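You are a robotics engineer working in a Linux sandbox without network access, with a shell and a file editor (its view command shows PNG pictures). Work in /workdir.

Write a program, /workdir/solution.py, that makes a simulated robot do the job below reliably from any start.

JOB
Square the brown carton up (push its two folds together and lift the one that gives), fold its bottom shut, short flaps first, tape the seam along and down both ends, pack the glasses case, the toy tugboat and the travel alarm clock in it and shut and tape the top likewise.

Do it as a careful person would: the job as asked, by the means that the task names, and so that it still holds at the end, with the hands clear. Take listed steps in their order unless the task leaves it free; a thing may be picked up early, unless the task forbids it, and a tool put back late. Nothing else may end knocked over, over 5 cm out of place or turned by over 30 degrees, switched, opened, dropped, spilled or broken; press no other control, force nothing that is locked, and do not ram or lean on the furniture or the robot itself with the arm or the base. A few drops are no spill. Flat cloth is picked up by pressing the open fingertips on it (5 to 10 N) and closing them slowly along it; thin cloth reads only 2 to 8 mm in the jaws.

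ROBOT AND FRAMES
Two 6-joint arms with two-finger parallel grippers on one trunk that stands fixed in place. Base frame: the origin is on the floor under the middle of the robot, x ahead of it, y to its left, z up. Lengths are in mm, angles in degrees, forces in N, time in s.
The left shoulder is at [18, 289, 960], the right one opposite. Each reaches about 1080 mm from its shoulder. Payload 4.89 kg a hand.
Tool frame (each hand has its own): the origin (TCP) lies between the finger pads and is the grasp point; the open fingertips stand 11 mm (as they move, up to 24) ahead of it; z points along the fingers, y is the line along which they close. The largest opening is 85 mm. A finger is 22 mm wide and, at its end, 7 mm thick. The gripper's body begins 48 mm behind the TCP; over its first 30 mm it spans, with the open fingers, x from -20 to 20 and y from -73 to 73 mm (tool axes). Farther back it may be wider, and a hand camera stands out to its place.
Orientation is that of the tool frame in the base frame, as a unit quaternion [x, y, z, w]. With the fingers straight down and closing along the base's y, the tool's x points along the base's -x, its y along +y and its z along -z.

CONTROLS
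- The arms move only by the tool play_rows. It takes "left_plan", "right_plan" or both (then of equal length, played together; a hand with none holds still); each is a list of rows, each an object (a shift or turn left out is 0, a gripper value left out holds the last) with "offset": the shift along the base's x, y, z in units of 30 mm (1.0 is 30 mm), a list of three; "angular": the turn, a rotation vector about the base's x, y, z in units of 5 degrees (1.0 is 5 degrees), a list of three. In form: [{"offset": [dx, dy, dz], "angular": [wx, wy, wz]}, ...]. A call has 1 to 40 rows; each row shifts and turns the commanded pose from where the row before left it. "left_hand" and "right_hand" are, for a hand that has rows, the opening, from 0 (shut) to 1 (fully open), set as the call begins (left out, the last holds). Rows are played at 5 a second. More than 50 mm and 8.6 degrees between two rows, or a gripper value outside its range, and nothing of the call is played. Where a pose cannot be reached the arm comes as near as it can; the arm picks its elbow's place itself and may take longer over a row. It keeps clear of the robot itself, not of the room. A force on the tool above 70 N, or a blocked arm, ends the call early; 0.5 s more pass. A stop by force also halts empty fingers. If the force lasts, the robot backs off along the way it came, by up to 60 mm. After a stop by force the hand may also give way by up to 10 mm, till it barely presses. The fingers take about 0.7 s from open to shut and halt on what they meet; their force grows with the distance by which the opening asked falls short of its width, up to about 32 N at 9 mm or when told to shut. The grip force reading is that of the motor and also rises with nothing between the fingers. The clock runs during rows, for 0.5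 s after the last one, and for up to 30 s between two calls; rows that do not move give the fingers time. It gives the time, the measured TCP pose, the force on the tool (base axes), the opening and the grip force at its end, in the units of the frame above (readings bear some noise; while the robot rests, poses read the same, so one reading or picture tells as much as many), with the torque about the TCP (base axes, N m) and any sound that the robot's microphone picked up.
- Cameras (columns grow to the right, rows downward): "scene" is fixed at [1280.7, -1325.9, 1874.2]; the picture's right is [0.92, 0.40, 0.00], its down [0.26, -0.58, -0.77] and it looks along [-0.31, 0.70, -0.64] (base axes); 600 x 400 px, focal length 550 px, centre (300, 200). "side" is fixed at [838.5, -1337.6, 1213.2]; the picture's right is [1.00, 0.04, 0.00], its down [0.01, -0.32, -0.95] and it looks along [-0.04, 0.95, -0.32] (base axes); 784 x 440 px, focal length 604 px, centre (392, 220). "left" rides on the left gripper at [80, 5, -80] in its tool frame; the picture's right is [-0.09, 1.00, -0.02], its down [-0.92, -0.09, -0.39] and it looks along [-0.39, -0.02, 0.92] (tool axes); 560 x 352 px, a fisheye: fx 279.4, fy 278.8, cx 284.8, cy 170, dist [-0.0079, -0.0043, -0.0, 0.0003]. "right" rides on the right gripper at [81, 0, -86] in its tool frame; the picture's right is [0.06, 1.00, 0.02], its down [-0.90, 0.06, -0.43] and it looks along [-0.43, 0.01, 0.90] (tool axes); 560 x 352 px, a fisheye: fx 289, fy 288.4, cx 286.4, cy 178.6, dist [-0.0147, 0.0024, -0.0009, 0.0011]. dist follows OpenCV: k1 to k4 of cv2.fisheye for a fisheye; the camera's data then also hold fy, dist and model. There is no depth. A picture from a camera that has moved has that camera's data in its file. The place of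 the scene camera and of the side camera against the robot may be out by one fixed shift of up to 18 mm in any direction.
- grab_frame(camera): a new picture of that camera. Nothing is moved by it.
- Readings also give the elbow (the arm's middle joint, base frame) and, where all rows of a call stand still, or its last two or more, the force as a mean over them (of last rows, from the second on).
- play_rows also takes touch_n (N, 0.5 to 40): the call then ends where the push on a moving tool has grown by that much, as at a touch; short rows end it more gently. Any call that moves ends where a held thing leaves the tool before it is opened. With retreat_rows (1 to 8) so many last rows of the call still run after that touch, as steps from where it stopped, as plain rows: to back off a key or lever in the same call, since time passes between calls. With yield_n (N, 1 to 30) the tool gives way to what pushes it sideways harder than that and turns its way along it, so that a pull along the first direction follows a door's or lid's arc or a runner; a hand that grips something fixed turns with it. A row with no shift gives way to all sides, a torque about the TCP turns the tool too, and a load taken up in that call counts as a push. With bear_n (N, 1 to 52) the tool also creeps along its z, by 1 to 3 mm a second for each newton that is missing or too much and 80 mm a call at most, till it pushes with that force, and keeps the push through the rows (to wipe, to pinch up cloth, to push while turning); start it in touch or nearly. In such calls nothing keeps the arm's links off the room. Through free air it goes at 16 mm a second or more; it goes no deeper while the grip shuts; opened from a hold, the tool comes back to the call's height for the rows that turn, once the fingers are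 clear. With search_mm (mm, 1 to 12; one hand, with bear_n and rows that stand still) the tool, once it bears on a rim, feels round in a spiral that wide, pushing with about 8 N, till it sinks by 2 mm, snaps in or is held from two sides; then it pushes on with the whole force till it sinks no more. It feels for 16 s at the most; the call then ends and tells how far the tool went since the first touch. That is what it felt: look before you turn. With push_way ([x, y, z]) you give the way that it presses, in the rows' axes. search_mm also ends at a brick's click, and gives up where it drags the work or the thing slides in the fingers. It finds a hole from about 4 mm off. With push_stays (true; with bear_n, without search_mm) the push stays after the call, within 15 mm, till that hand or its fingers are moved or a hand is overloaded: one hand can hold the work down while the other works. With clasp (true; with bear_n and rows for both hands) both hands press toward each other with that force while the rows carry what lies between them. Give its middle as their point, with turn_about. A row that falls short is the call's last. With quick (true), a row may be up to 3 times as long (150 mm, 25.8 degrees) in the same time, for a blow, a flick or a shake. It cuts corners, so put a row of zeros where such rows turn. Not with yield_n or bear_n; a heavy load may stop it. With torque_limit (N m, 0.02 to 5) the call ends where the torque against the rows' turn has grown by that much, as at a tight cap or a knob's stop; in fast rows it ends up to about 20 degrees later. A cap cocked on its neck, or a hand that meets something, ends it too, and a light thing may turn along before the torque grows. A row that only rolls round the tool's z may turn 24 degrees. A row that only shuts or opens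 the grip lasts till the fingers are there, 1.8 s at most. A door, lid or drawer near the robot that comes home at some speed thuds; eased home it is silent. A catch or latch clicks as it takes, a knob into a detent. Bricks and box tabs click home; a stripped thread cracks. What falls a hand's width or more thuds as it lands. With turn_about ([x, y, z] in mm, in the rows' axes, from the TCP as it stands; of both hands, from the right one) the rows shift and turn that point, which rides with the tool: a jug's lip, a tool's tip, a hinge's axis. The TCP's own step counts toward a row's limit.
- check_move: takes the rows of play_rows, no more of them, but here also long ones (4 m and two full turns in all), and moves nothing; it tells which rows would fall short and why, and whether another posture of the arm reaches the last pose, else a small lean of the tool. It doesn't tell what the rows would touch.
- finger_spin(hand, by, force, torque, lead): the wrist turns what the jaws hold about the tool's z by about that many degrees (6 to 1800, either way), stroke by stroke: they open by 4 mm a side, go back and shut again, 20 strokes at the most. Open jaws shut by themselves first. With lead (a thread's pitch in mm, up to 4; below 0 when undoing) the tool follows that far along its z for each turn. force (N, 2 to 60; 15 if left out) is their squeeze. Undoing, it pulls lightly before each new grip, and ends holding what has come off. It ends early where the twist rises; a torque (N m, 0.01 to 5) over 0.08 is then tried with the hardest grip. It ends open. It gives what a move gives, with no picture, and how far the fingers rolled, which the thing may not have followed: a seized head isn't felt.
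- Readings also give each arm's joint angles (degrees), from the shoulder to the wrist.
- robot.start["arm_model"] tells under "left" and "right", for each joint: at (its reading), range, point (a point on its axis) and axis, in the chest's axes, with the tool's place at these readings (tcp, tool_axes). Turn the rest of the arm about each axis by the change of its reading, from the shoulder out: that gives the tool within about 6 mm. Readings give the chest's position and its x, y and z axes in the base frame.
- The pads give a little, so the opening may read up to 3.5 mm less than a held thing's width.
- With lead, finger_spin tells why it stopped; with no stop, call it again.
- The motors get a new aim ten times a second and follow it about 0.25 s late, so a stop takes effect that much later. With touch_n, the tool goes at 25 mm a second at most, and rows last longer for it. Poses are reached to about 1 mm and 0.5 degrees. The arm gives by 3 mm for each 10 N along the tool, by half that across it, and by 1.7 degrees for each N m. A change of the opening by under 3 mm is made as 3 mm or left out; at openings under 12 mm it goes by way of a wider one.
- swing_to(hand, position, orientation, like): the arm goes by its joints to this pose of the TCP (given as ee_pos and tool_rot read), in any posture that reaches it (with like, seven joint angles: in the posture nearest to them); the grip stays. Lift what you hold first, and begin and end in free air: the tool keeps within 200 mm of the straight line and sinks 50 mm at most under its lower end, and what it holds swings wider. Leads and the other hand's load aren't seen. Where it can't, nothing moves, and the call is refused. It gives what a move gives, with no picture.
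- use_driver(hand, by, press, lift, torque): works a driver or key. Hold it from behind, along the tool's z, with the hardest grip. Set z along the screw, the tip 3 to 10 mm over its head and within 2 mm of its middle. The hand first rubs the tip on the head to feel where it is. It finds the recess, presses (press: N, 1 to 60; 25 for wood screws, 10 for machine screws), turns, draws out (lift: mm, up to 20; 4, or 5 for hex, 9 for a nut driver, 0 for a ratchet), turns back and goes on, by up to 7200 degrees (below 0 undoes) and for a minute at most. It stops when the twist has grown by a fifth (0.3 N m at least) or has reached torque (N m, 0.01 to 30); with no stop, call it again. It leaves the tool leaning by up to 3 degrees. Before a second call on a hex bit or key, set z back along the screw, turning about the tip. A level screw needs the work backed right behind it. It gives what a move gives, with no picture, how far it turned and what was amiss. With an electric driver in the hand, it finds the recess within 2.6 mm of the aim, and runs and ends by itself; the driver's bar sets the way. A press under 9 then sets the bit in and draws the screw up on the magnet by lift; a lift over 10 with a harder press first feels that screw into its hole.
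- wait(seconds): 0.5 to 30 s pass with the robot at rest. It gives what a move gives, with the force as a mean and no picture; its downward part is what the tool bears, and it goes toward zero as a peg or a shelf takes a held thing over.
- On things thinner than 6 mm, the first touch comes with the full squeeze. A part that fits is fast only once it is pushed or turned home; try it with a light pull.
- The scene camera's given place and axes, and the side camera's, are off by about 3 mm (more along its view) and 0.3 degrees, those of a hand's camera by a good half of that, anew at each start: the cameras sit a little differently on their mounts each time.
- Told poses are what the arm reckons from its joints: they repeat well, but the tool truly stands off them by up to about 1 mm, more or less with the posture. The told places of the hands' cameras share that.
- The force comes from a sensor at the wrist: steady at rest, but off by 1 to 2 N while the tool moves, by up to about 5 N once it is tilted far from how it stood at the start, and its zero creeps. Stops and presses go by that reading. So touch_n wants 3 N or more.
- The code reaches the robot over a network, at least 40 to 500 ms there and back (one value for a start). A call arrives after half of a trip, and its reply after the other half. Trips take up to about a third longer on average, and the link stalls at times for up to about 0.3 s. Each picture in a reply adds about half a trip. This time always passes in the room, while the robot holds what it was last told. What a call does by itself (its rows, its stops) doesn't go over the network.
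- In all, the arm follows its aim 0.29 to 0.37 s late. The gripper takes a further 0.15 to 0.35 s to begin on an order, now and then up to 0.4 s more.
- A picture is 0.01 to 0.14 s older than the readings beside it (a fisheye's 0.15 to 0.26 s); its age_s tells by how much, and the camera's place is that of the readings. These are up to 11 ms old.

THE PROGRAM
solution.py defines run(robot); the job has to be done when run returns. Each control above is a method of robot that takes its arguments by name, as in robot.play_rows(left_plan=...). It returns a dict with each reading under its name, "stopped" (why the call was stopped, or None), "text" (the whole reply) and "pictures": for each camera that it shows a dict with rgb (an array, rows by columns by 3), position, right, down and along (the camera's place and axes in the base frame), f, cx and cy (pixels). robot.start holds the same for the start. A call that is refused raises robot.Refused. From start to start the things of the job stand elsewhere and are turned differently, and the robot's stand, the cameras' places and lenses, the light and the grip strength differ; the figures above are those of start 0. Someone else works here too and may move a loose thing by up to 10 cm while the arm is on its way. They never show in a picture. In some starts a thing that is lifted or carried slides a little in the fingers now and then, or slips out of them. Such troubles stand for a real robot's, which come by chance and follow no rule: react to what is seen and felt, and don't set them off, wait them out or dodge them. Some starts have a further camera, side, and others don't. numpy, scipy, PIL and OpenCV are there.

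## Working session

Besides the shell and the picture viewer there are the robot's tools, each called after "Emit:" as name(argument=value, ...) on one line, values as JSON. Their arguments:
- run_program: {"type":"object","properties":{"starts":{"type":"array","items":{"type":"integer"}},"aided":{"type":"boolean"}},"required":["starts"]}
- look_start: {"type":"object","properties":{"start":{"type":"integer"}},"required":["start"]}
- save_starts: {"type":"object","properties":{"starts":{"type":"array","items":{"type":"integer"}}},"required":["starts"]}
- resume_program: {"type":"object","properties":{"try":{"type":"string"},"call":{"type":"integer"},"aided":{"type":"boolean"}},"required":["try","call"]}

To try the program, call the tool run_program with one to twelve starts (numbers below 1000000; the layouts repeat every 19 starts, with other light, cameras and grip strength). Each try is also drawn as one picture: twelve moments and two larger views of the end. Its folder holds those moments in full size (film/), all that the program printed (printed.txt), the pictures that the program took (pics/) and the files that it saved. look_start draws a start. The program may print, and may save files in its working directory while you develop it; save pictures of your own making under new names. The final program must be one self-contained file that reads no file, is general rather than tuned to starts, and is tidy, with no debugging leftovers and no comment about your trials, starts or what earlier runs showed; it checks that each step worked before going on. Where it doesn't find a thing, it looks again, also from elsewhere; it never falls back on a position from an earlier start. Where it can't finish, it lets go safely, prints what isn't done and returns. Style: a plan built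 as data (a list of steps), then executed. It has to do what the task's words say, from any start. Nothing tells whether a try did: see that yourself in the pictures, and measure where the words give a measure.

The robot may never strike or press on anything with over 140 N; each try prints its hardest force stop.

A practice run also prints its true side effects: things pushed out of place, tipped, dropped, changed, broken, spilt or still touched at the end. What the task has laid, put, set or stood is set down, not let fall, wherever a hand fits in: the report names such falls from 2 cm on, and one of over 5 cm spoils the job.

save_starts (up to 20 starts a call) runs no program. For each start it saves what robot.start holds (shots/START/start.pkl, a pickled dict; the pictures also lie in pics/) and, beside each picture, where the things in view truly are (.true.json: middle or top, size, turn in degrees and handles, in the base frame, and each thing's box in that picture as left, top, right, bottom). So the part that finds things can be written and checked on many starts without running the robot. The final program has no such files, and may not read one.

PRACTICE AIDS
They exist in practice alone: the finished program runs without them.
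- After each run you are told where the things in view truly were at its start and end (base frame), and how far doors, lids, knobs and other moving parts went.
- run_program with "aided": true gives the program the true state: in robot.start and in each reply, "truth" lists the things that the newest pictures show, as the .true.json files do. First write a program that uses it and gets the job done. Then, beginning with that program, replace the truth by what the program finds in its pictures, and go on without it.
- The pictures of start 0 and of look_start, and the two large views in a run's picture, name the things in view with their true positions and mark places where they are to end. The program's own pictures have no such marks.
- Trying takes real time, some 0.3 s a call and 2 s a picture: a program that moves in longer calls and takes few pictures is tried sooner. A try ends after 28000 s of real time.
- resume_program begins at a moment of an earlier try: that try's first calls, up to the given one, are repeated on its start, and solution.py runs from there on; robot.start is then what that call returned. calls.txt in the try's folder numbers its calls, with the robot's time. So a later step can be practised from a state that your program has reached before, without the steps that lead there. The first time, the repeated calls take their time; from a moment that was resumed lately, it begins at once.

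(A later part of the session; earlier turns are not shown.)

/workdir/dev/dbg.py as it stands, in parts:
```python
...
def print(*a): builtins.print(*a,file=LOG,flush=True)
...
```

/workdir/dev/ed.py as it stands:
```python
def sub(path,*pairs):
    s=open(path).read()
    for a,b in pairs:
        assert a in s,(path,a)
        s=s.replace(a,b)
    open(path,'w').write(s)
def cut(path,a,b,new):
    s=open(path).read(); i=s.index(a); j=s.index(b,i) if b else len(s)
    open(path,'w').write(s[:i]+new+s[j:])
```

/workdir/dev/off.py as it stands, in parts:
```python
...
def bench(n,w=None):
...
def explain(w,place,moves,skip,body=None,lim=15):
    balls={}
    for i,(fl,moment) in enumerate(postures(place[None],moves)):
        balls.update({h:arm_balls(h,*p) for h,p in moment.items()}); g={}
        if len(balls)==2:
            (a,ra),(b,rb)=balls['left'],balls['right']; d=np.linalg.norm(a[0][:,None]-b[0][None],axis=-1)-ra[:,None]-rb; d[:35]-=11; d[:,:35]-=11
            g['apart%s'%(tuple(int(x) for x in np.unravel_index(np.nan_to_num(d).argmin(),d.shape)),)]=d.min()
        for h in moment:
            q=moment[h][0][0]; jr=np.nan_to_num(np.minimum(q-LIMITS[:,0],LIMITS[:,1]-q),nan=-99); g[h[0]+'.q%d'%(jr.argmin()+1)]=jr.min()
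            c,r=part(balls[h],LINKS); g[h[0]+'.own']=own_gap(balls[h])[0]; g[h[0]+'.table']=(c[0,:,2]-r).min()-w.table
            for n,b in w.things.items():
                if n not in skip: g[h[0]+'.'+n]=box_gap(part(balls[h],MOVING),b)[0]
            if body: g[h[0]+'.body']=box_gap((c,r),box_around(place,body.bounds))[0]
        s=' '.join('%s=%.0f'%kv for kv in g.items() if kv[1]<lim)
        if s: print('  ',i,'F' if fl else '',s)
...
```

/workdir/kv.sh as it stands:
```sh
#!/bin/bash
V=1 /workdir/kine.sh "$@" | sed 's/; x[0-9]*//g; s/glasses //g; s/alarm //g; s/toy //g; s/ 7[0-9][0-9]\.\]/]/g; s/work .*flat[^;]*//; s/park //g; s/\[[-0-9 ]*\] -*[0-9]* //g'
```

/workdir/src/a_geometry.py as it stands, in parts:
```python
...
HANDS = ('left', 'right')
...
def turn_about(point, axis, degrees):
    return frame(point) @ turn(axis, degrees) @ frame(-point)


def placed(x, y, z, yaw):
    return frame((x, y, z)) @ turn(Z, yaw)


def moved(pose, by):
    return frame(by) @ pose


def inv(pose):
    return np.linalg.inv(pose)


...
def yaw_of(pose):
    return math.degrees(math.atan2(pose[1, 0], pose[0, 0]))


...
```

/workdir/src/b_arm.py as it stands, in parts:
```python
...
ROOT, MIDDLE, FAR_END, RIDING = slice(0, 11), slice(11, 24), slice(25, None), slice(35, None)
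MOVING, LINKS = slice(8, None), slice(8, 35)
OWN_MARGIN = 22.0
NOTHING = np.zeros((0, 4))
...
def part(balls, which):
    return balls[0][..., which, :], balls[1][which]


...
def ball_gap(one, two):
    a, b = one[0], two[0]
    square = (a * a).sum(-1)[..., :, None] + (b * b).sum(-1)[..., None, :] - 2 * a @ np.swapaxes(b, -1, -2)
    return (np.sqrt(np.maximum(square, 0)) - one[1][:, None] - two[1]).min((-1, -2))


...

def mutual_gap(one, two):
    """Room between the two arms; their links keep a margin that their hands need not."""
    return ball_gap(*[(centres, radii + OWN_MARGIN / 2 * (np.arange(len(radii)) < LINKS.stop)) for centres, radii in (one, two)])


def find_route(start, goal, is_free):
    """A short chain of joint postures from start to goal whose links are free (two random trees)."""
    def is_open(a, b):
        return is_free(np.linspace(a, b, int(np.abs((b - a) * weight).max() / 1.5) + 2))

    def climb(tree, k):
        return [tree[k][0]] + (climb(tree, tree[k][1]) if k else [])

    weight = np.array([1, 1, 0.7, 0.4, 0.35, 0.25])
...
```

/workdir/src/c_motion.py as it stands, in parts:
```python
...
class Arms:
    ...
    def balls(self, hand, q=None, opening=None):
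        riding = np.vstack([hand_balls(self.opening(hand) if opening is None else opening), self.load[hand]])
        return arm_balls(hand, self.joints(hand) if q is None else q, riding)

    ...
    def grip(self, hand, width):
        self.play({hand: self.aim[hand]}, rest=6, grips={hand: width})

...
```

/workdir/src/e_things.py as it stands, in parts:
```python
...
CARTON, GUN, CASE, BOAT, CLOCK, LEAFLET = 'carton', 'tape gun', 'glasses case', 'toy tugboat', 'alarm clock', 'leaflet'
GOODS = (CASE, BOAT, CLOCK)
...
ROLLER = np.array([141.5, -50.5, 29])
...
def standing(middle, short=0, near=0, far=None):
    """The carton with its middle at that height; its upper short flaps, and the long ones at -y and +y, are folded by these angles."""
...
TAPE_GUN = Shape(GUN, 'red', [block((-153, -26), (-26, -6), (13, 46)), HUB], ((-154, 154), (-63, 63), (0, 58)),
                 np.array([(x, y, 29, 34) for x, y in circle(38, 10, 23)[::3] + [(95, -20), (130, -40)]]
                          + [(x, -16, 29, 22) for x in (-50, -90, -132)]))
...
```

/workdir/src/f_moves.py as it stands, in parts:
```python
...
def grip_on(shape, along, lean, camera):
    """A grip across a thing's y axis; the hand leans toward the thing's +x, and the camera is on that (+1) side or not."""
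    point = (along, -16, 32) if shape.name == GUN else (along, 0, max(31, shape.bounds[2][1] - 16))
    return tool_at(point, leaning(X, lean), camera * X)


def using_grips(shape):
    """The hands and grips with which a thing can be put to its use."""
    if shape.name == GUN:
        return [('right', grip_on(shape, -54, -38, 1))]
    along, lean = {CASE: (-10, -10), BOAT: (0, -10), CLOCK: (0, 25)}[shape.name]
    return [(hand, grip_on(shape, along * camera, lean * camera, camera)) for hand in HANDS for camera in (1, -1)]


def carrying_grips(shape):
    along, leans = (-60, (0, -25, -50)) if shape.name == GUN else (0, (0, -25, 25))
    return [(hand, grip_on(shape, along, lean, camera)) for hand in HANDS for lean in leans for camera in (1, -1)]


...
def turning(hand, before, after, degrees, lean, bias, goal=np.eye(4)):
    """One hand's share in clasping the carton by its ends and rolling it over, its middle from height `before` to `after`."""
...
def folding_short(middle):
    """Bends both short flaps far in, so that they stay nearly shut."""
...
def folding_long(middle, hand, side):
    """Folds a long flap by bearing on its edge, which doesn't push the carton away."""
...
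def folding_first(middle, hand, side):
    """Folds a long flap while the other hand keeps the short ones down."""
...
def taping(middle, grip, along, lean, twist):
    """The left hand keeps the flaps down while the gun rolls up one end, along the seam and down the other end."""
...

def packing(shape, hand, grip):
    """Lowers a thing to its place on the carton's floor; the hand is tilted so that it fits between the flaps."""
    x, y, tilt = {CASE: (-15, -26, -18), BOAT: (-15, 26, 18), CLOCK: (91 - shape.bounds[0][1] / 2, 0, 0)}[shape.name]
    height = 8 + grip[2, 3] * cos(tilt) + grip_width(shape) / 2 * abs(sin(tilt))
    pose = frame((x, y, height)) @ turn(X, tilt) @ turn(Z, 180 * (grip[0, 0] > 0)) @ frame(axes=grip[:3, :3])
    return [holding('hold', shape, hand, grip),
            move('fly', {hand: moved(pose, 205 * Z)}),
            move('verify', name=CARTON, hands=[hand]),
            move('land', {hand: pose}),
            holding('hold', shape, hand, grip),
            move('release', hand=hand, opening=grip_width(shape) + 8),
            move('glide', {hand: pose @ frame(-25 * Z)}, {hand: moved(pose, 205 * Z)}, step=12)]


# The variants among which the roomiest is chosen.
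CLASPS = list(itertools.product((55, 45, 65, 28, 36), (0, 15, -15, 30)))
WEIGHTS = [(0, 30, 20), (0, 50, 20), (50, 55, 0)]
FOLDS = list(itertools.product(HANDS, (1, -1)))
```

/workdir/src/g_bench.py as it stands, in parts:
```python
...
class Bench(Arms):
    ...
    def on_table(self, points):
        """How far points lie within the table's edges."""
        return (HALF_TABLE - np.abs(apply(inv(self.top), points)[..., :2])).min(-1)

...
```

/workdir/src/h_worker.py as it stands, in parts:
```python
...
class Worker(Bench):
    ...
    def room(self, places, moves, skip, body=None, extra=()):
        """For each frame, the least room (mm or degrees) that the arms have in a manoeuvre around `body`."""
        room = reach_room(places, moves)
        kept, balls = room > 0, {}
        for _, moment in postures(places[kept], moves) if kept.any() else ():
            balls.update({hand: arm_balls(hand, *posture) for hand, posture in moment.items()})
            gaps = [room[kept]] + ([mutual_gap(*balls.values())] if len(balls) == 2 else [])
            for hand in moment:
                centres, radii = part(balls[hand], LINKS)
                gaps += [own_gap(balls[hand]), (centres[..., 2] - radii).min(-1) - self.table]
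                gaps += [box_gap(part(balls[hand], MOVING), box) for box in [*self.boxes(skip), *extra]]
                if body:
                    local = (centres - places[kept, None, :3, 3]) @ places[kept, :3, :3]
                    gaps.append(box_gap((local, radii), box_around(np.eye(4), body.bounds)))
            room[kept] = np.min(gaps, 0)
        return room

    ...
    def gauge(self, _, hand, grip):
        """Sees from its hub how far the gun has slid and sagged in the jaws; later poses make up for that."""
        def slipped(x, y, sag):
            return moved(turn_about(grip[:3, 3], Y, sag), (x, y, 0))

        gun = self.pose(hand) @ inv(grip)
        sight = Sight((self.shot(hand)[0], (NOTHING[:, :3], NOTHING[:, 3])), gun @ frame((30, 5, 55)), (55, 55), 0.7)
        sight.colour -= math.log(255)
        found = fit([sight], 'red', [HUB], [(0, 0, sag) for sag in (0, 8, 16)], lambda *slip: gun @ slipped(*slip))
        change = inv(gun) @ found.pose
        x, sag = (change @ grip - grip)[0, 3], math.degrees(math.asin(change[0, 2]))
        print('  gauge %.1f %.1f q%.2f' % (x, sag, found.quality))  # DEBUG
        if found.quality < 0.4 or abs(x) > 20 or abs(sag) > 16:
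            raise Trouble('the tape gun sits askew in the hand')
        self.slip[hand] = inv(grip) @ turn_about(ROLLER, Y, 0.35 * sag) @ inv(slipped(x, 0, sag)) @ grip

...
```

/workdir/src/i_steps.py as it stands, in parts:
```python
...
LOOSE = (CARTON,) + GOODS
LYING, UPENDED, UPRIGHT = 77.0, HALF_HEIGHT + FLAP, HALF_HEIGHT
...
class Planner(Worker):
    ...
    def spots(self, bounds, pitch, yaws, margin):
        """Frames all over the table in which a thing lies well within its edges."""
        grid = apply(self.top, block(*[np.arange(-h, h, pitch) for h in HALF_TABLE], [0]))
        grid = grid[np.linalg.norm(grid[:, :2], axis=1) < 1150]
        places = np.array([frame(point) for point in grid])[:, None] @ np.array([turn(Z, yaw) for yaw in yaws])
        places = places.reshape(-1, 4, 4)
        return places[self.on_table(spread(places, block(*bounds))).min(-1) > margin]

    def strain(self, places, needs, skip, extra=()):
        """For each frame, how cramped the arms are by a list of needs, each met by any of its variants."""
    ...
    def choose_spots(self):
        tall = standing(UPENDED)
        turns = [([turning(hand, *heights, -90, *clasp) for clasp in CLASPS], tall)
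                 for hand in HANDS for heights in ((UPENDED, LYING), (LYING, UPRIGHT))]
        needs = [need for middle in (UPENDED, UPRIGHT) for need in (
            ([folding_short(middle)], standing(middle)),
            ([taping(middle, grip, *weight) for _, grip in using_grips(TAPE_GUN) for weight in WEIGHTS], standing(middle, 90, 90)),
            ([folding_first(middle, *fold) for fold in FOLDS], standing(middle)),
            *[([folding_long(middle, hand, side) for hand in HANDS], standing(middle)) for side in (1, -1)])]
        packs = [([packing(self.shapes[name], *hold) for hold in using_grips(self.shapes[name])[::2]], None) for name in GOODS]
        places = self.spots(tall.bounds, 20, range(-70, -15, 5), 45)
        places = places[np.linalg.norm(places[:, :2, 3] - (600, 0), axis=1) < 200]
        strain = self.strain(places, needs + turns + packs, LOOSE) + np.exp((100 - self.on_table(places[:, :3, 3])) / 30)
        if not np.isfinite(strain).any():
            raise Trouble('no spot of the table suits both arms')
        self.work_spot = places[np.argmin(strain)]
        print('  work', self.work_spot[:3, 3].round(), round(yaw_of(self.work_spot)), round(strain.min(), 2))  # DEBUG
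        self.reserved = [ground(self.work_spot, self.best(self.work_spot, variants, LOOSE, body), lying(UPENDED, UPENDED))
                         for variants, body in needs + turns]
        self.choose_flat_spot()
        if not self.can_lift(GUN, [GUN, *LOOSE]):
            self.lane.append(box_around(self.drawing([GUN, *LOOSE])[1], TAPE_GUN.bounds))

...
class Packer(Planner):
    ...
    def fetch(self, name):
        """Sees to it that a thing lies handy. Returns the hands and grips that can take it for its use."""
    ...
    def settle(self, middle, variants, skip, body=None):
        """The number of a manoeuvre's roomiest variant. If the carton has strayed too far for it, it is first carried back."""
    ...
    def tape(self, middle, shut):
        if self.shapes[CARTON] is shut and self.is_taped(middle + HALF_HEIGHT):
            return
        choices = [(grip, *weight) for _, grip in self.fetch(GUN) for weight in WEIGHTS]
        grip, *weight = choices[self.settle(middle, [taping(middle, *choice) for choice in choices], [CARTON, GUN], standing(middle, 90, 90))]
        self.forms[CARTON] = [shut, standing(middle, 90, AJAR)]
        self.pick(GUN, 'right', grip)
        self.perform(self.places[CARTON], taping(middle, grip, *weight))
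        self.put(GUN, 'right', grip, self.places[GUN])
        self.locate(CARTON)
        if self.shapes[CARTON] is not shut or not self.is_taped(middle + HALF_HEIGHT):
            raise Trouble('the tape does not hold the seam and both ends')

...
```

```bash
cd /workdir && python3 - <<'E'
exec(open('dev/ed.py').read())
sub('src/f_moves.py',("def carrying_grips(shape):",'''def slipped(grip, x, y, sag):
    """Where the gun is, in the frame in which it was taken, after it has slid and sagged in the jaws."""
    return moved(turn_about(grip[:3, 3], Y, sag), (x, y, 0))


def made_up(grip, slide, sag):
    """The grip that puts the roller of a gun that has slipped where it belongs."""
    return turn_about(ROLLER, Y, 0.35 * sag) @ inv(slipped(grip, slide, 0, sag)) @ grip


def carrying_grips(shape):'''),
("def packing(shape, hand, grip):",'''def tapings(middle):
    """For planning: each way to tape, with the gun sitting true and with it sagged."""
    return [taping(middle, GUN_GRIP, *weight) + taping(middle, made_up(GUN_GRIP, 0, 8), *weight) for weight in WEIGHTS]


def packing(shape, hand, grip):'''),
("[('right', grip_on(shape, -54, -38, 1))]","[('right', GUN_GRIP)]"),
("# The variants among","GUN_GRIP = grip_on(TAPE_GUN, -54, -38, 1)\n\n# The variants among"))
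sub('src/h_worker.py',("""        def slipped(x, y, sag):
            return moved(turn_about(grip[:3, 3], Y, sag), (x, y, 0))

""",""),("gun @ slipped(*slip)","gun @ slipped(grip, *slip)"),
("inv(grip) @ turn_about(ROLLER, Y, 0.35 * sag) @ inv(slipped(x, 0, sag)) @ grip","inv(grip) @ made_up(grip, x, sag)"))
sub('src/i_steps.py',("([taping(middle, grip, *weight) for _, grip in using_grips(TAPE_GUN) for weight in WEIGHTS], standing","(tapings(middle), standing"),
("""        choices = [(grip, *weight) for _, grip in self.fetch(GUN) for weight in WEIGHTS]
        grip, *weight = choices[self.settle(middle, [taping(middle, *choice) for choice in choices], [CARTON, GUN], standing(middle, 90, 90))]
""","""        (hand, grip), = self.fetch(GUN)
        weight = WEIGHTS[self.settle(middle, tapings(middle), [CARTON, GUN], standing(middle, 90, 90))]
"""),("GUN, 'right', grip","GUN, hand, grip"))
sub('src/b_arm.py',("radii + OWN_MARGIN / 2 * (np.arange","radii + 15 * (np.arange"))
E
cat > /tmp/d.py <<'E'
exec(open('/workdir/dev/off.py').read())
n=int(sys.argv[1]); w=bench(n); tall=standing(UPENDED)
places = w.spots(tall.bounds, 20, range(-70, -15, 5), 45)
places = places[np.linalg.norm(places[:, :2, 3] - (600, 0), axis=1) < 200]
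turns = [([turning(hand, *heights, -90, *clasp) for clasp in CLASPS], tall) for hand in HANDS for heights in ((UPENDED, LYING), (LYING, UPRIGHT))]
needs = [need for middle in (UPENDED, UPRIGHT) for need in (([folding_short(middle)], standing(middle)),([folding_first(middle, *fold) for fold in FOLDS], standing(middle)),*[([folding_long(middle, hand, side) for hand in HANDS], standing(middle)) for side in (1, -1)])]
packs = [([packing(w.shapes[name], *hold) for hold in using_grips(w.shapes[name])[::2]], None) for name in GOODS]
s0=w.strain(places,needs+turns+packs,LOOSE)+ np.exp((100 - w.on_table(places[:, :3, 3])) / 30); places=places[np.isfinite(s0)]; s0=s0[np.isfinite(s0)]; out=[]
for lean in (-26,-30,-34,-38):
    GUN_GRIP=grip_on(TAPE_GUN,-54,lean,1)
    R=[np.array([w.room(places,m,LOOSE,standing(mid,90,90)) for m in tapings(mid)]) for mid in (UPENDED,UPRIGHT)]; r=[x.max(0) for x in R]
    s=s0+sum(np.exp(-x/8) for x in r); k=s.argmin(); out.append('%d: %.0f/%.0f w%d%d (%.0f,%.0f)%.0f %.1f'%(lean,r[0][k],r[1][k],R[0][:,k].argmax(),R[1][:,k].argmax(),*places[k][:2,3],yaw_of(places[k]),s[k]))
print(n,' | '.join(out))
E
export OMP_NUM_THREADS=1; echo 0 2 3 4 10 11 13 14 15 18 | xargs -n1 -P2 python3 /tmp/d.py
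```

```text
0 -26: -61/-61 w00 (672,22)-45 4320.3 | -30: -61/-61 w00 (531,52)-45 4079.3 | -34: -60/-60 w00 (586,-33)-50 3760.9 | -38: -60/-60 w00 (560,80)-40 3463.1
2 -26: -59/-59 w00 (542,-50)-20 3311.9 | -30: -59/-59 w00 (542,-50)-20 3311.9 | -34: -59/-59 w00 (542,-50)-20 3311.9 | -38: -59/-59 w00 (542,-50)-20 3311.9
3 -26: -4/-66 w20 (636,-123)-60 3692.5 | -30: -61/-61 w00 (623,-107)-55 4061.9 | -34: -60/-60 w00 (595,-104)-55 3758.7 | -38: -60/-60 w00 (661,-154)-55 3467.6
4 -26: -61/-61 w00 (505,-98)-60 4309.6 | -30: -61/-61 w00 (491,-111)-60 4271.9 | -34: -60/-60 w00 (491,-111)-60 3782.1 | -38: -60/-60 w00 (520,-84)-55 3617.8
11 -26: -61/-61 w00 (528,112)-40 4348.6 | -30: -61/-61 w00 (568,93)-40 4099.3 | -34: -60/-60 w00 (548,92)-40 3842.6 | -38: -60/-60 w00 (548,132)-35 3449.9
10 -26: -61/-61 w00 (656,-38)-50 4337.8 | -30: -61/-61 w00 (585,-24)-50 4088.7 | -34: -60/-60 w00 (656,-66)-50 3795.8 | -38: -60/-60 w00 (641,61)-40 3496.0
13 -26: -61/-61 w00 (481,-151)-65 4317.4 | -30: -61/-61 w00 (550,-78)-55 4244.3 | -34: -60/-60 w00 (591,-35)-50 3787.0 | -38: -60/-60 w00 (536,-93)-55 3602.6
14 -26: -59/-59 w00 (594,-136)-25 3312.0 | -30: -59/-59 w00 (594,-136)-25 3312.0 | -34: -59/-59 w00 (594,-136)-25 3312.0 | -38: -59/-59 w00 (594,-136)-25 3312.0
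15 -26: -61/-61 w00 (591,99)-40 4321.1 | -30: -61/-61 w00 (612,79)-40 4190.5 | -34: -60/-60 w00 (592,79)-40 3798.9 | -38: -60/-60 w00 (591,119)-35 3586.4
18 -26: -61/-61 w00 (662,24)-45 4314.7 | -30: -61/-61 w00 (634,21)-45 4075.7 | -34: -60/-60 w00 (546,41)-45 3790.5 | -38: -60/-60 w00 (621,6)-45 3450.8
```

```bash
cd /workdir && python3 - <<'E'
exec(open('dev/ed.py').read())
sub('src/f_moves.py',('''with the gun sitting true and with it sagged."""
    return [taping(middle, GUN_GRIP, *weight) + taping(middle, made_up(GUN_GRIP, 0, 8), *weight) for weight in WEIGHTS]''',
'''every move made once with the gun sitting true and once with it sagged."""
    return [list(itertools.chain(*zip(*[taping(middle, made_up(GUN_GRIP, 0, sag), *weight) for sag in (0, 8)]))) for weight in WEIGHTS]'''))
E
export OMP_NUM_THREADS=1; echo 0 2 3 4 10 11 13 14 15 18 | xargs -n1 -P2 python3 /tmp/d.py
```

```text
0 -26: 6/6 w22 (629,-20)-50 3.0 | -30: 6/6 w22 (628,-48)-50 3.1 | -34: 6/6 w22 (642,-63)-50 3.1 | -38: 6/6 w22 (586,-33)-45 3.1
2 -26: 6/6 w22 (642,-40)-50 3.0 | -30: 6/6 w22 (569,-79)-55 2.9 | -34: 6/6 w22 (556,-64)-35 2.9 | -38: 6/6 w22 (556,-64)-35 2.9
3 -26: 6/6 w22 (638,-95)-50 3.0 | -30: 6/6 w22 (607,-120)-55 3.0 | -34: 6/6 w22 (595,-104)-55 2.9 | -38: 6/6 w22 (592,-133)-35 3.0
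4 -26: 2/-6 w21 (505,-98)-55 5.6 | -30: 5/-0 w22 (520,-84)-55 4.6 | -34: 6/2 w22 (505,-98)-55 4.0 | -38: 6/6 w22 (491,-111)-55 3.7
11 -26: 6/-7 w21 (528,92)-35 5.7 | -30: 6/4 w22 (508,92)-30 4.0 | -34: 6/6 w22 (508,92)-30 3.8 | -38: 6/6 w22 (528,92)-30 4.2
10 -26: 6/6 w22 (642,-52)-50 3.1 | -30: 6/6 w22 (628,-38)-50 3.1 | -34: 6/6 w22 (599,-10)-45 3.2 | -38: 6/6 w22 (614,-24)-45 3.2
13 -26: 4/-3 w22 (619,-6)-50 4.4 | -30: 6/2 w22 (550,-78)-55 3.5 | -34: 6/6 w22 (578,-49)-50 3.4 | -38: 6/6 w22 (522,-107)-55 3.4
14 -26: 6/6 w22 (634,-154)-50 3.1 | -30: 6/6 w22 (609,-123)-50 2.9 | -34: 6/6 w22 (606,-151)-45 2.9 | -38: 6/6 w22 (606,-151)-45 2.9
15 -26: 6/5 w22 (612,79)-40 4.2 | -30: 6/6 w22 (591,99)-35 4.3 | -34: 6/6 w22 (592,79)-35 4.3 | -38: 3/6 w22 (592,79)-35 4.5
18 -26: 6/6 w22 (662,24)-45 3.7 | -30: 6/6 w22 (606,19)-45 3.2 | -34: 6/6 w22 (609,-10)-45 3.3 | -38: 6/6 w22 (577,16)-40 3.4
```

```bash
cd /workdir && cat > /tmp/e.py <<'E'
exec(open('/workdir/dev/off.py').read())
w=bench(2)
for lean in (-34,-38):
  GUN_GRIP=grip_on(TAPE_GUN,-54,lean,1)
  for m,wt in zip(tapings(UPENDED),WEIGHTS): print(lean,wt); explain(w,placed(556,-64,w.table,-35),m,LOOSE,lim=12)
E
python3 /tmp/e.py | tr '\n' ';' | tr -s ' '; grep -h "feel l" runs/05*/log.txt runs/049*/log.txt | grep 'o4[0-9] ' | cut -c1-60
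```

```text
-34 (0, 30, 20); 24 apart(41, 58)=-8; 25 apart(47, 57)=9; 28 apart(47, 57)=11;-34 (0, 50, 20); 24 apart(42, 58)=-3;-34 (50, 55, 0); 24 apart(41, 58)=6; 25 apart(42, 58)=8; 28 apart(42, 58)=9;-38 (0, 30, 20); 24 apart(41, 58)=-8; 25 apart(47, 57)=9; 28 apart(47, 57)=11;-38 (0, 50, 20); 24 apart(42, 58)=-3;-38 (50, 55, 0); 24 apart(41, 58)=6; 25 apart(42, 58)=8; 28 apart(42, 58)=9;    feel l F[-2.5,-0.5,14.0] off[0.0,0.0,-2.9] o40 ['rip'] t
    feel l F[-2.3,-1.6,13.7] off[0.0,0.0,-3.9] o41 ['rip'] t
    feel l F[-3.0,-0.4,14.2] off[0.0,0.0,-2.3] o41 ['rip'] t
    feel l F[-1.3,-0.6,12.9] off[0.0,0.0,-3.0] o42 ['rip'] t
    feel l F[-1.6,0.1,12.6] off[0.0,0.0,-3.8] o40 ['rip'] t7
    feel l F[-1.7,-1.4,14.5] off[0.0,0.0,-2.8] o41 ['rip'] t
    feel l F[-0.2,0.4,13.9] off[0.0,0.0,-2.3] o40 ['rip'] t4
    feel l F[-2.4,-2.7,14.5] off[0.0,0.0,-3.4] o41 ['rip'] t
    feel l F[-2.0,-1.4,12.8] off[0.0,0.0,-2.6] o41 ['rip'] t
    feel l F[-1.2,0.9,13.9] off[0.0,0.0,-2.7] o40 ['rip'] t1
    feel l F[1.3,-1.1,14.0] off[0.0,0.0,-2.0] o40 ['rip'] t7
    feel l F[-0.0,-1.2,13.6] off[0.0,0.0,-2.3] o40 ['rip'] t
    feel l F[-1.1,-0.2,14.0] off[0.0,0.0,-3.6] o41 ['rip'] t
    feel l F[-1.9,-1.4,13.6] off[0.0,0.0,-2.6] o41 ['rip'] t
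    feel l F[-3.0,-2.0,14.8] off[0.0,0.0,-2.9] o41 ['rip'] t
    feel l F[-0.4,-0.6,12.6] off[0.0,0.0,-3.0] o41 ['rip'] t
    feel l F[-2.1,-2.1,13.4] off[0.0,0.0,-2.9] o41 ['rip'] t
```

```bash
cd /workdir && python3 - <<'E'
exec(open('dev/ed.py').read())
cut('src/b_arm.py','def mutual_gap','def find_route','''def link_gap(one, two):
    """Room between each arm's links and the other arm, less the margin that the controller keeps."""
    return np.minimum(ball_gap(part(one, ARM), two), ball_gap(one, part(two, ARM))) - MUTUAL_MARGIN


def mutual_gap(one, two):
    return np.minimum(link_gap(one, two), ball_gap(part(one, RIDING), part(two, RIDING)))


''')
sub('src/b_arm.py',("MOVING, LINKS = slice(8, None), slice(8, 35)\nOWN_MARGIN = 22.0","ARM, MOVING, LINKS = slice(0, 35), slice(8, None), slice(8, 35)\nOWN_MARGIN, MUTUAL_MARGIN = 22.0, 30.0"))
sub('src/h_worker.py',("[mutual_gap(*balls.values())]","[link_gap(*balls.values())]"))
E
sed -i 's/(-26,-30,-34,-38)/(-30,-34,-38)/' /tmp/d.py; export OMP_NUM_THREADS=1; echo 0 2 3 4 10 11 13 14 15 18 | xargs -n1 -P2 python3 /tmp/d.py
```

```text
0 -30: 0/0 w00 (629,-20)-50 4.7 | -34: -2/-2 w10 (586,-33)-50 5.3 | -38: -4/-4 w10 (642,-63)-50 6.0
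2 -30: 0/0 w00 (584,-66)-55 4.5 | -34: -2/-2 w10 (597,-80)-55 5.1 | -38: -4/-4 w00 (556,-64)-35 5.8
3 -30: 0/0 w00 (610,-92)-55 4.6 | -34: -2/-2 w10 (610,-92)-55 5.2 | -38: -4/-4 w10 (595,-104)-55 5.9
4 -30: 0/-4 w10 (505,-98)-60 5.5 | -34: -2/-2 w10 (491,-111)-60 5.4 | -38: -4/-4 w10 (476,-125)-60 6.5
11 -30: 0/0 w00 (508,92)-35 5.4 | -34: -2/-2 w00 (508,92)-30 6.0 | -38: -4/-4 w00 (508,92)-30 6.8
10 -30: 0/0 w00 (628,-38)-50 4.8 | -34: -2/-2 w10 (628,-38)-50 5.3 | -38: -4/-4 w00 (599,-10)-45 6.1
14 -30: 0/0 w00 (606,-151)-45 4.5 | -34: -2/-2 w00 (606,-151)-45 5.1 | -38: -4/-4 w00 (606,-151)-45 5.8
13 -30: 0/0 w00 (564,-64)-55 4.8 | -34: -2/-2 w00 (509,-122)-60 5.4 | -38: -4/-4 w10 (536,-93)-55 6.2
15 -30: 0/0 w10 (612,79)-40 5.7 | -34: -2/-2 w00 (591,99)-35 6.5 | -38: -4/-4 w00 (592,79)-35 7.2
18 -30: 0/0 w00 (606,19)-45 4.9 | -34: -2/-2 w10 (606,19)-45 5.5 | -38: -4/-4 w00 (609,-10)-45 6.2
```

```bash
cd /workdir && python3 - <<'E'
exec(open('dev/ed.py').read())
sub('src/b_arm.py',("""    return np.minimum(ball_gap(part(one, ARM), two), ball_gap(one, part(two, ARM))) - MUTUAL_MARGIN
""","""    pairs = (ARM, ARM, 30), (ARM, RIDING, 13), (RIDING, ARM, 13)
    return np.min([ball_gap(part(one, a), part(two, b)) - margin for a, b, margin in pairs], 0)
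"""),("OWN_MARGIN, MUTUAL_MARGIN = 22.0, 30.0","OWN_MARGIN = 22.0"))
sub('dev/off.py',("d[:35]-=11; d[:,:35]-=11","d[:35]-=15; d[:,:35]-=15; d[35:,35:]=99"))
E
export OMP_NUM_THREADS=1; echo 0 2 3 4 10 11 13 14 15 18 | xargs -n1 -P2 python3 /tmp/d.py
```

```text
0 -30: 17/17 w00 (642,-63)-50 1.3 | -34: 15/15 w10 (642,-63)-50 1.4 | -38: 13/13 w00 (586,-33)-45 1.5
2 -30: 17/17 w10 (642,-40)-50 1.2 | -34: 15/13 w00 (584,-66)-50 1.3 | -38: 13/13 w00 (556,-64)-35 1.3
3 -30: 17/16 w00 (641,-67)-50 1.4 | -34: 15/15 w00 (623,-107)-50 1.3 | -38: 13/13 w00 (592,-133)-35 1.4
4 -30: 5/-0 w00 (520,-84)-55 3.5 | -34: 6/2 w00 (505,-98)-55 2.9 | -38: 10/6 w00 (491,-111)-55 2.4
11 -30: 17/4 w00 (508,92)-30 2.6 | -34: 15/15 w00 (508,92)-30 2.2 | -38: 12/11 w10 (508,92)-30 2.3
10 -30: 17/17 w00 (642,-52)-50 1.4 | -34: 15/15 w10 (599,-10)-45 1.5 | -38: 13/13 w10 (614,-24)-45 1.6
14 -30: 16/12 w10 (613,-95)-55 1.3 | -34: 15/15 w00 (609,-123)-45 1.2 | -38: 13/13 w00 (606,-151)-45 1.3
13 -30: 8/2 w00 (550,-78)-55 2.4 | -34: 15/12 w10 (578,-49)-50 1.8 | -38: 13/13 w00 (578,-49)-45 1.9
15 -30: 17/14 w00 (592,79)-35 2.6 | -34: 15/15 w00 (592,79)-35 2.6 | -38: 8/11 w11 (592,79)-35 3.0
18 -30: 17/9 w00 (609,-10)-45 1.8 | -34: 15/15 w10 (609,-10)-45 1.6 | -38: 13/13 w00 (577,16)-40 1.8
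```

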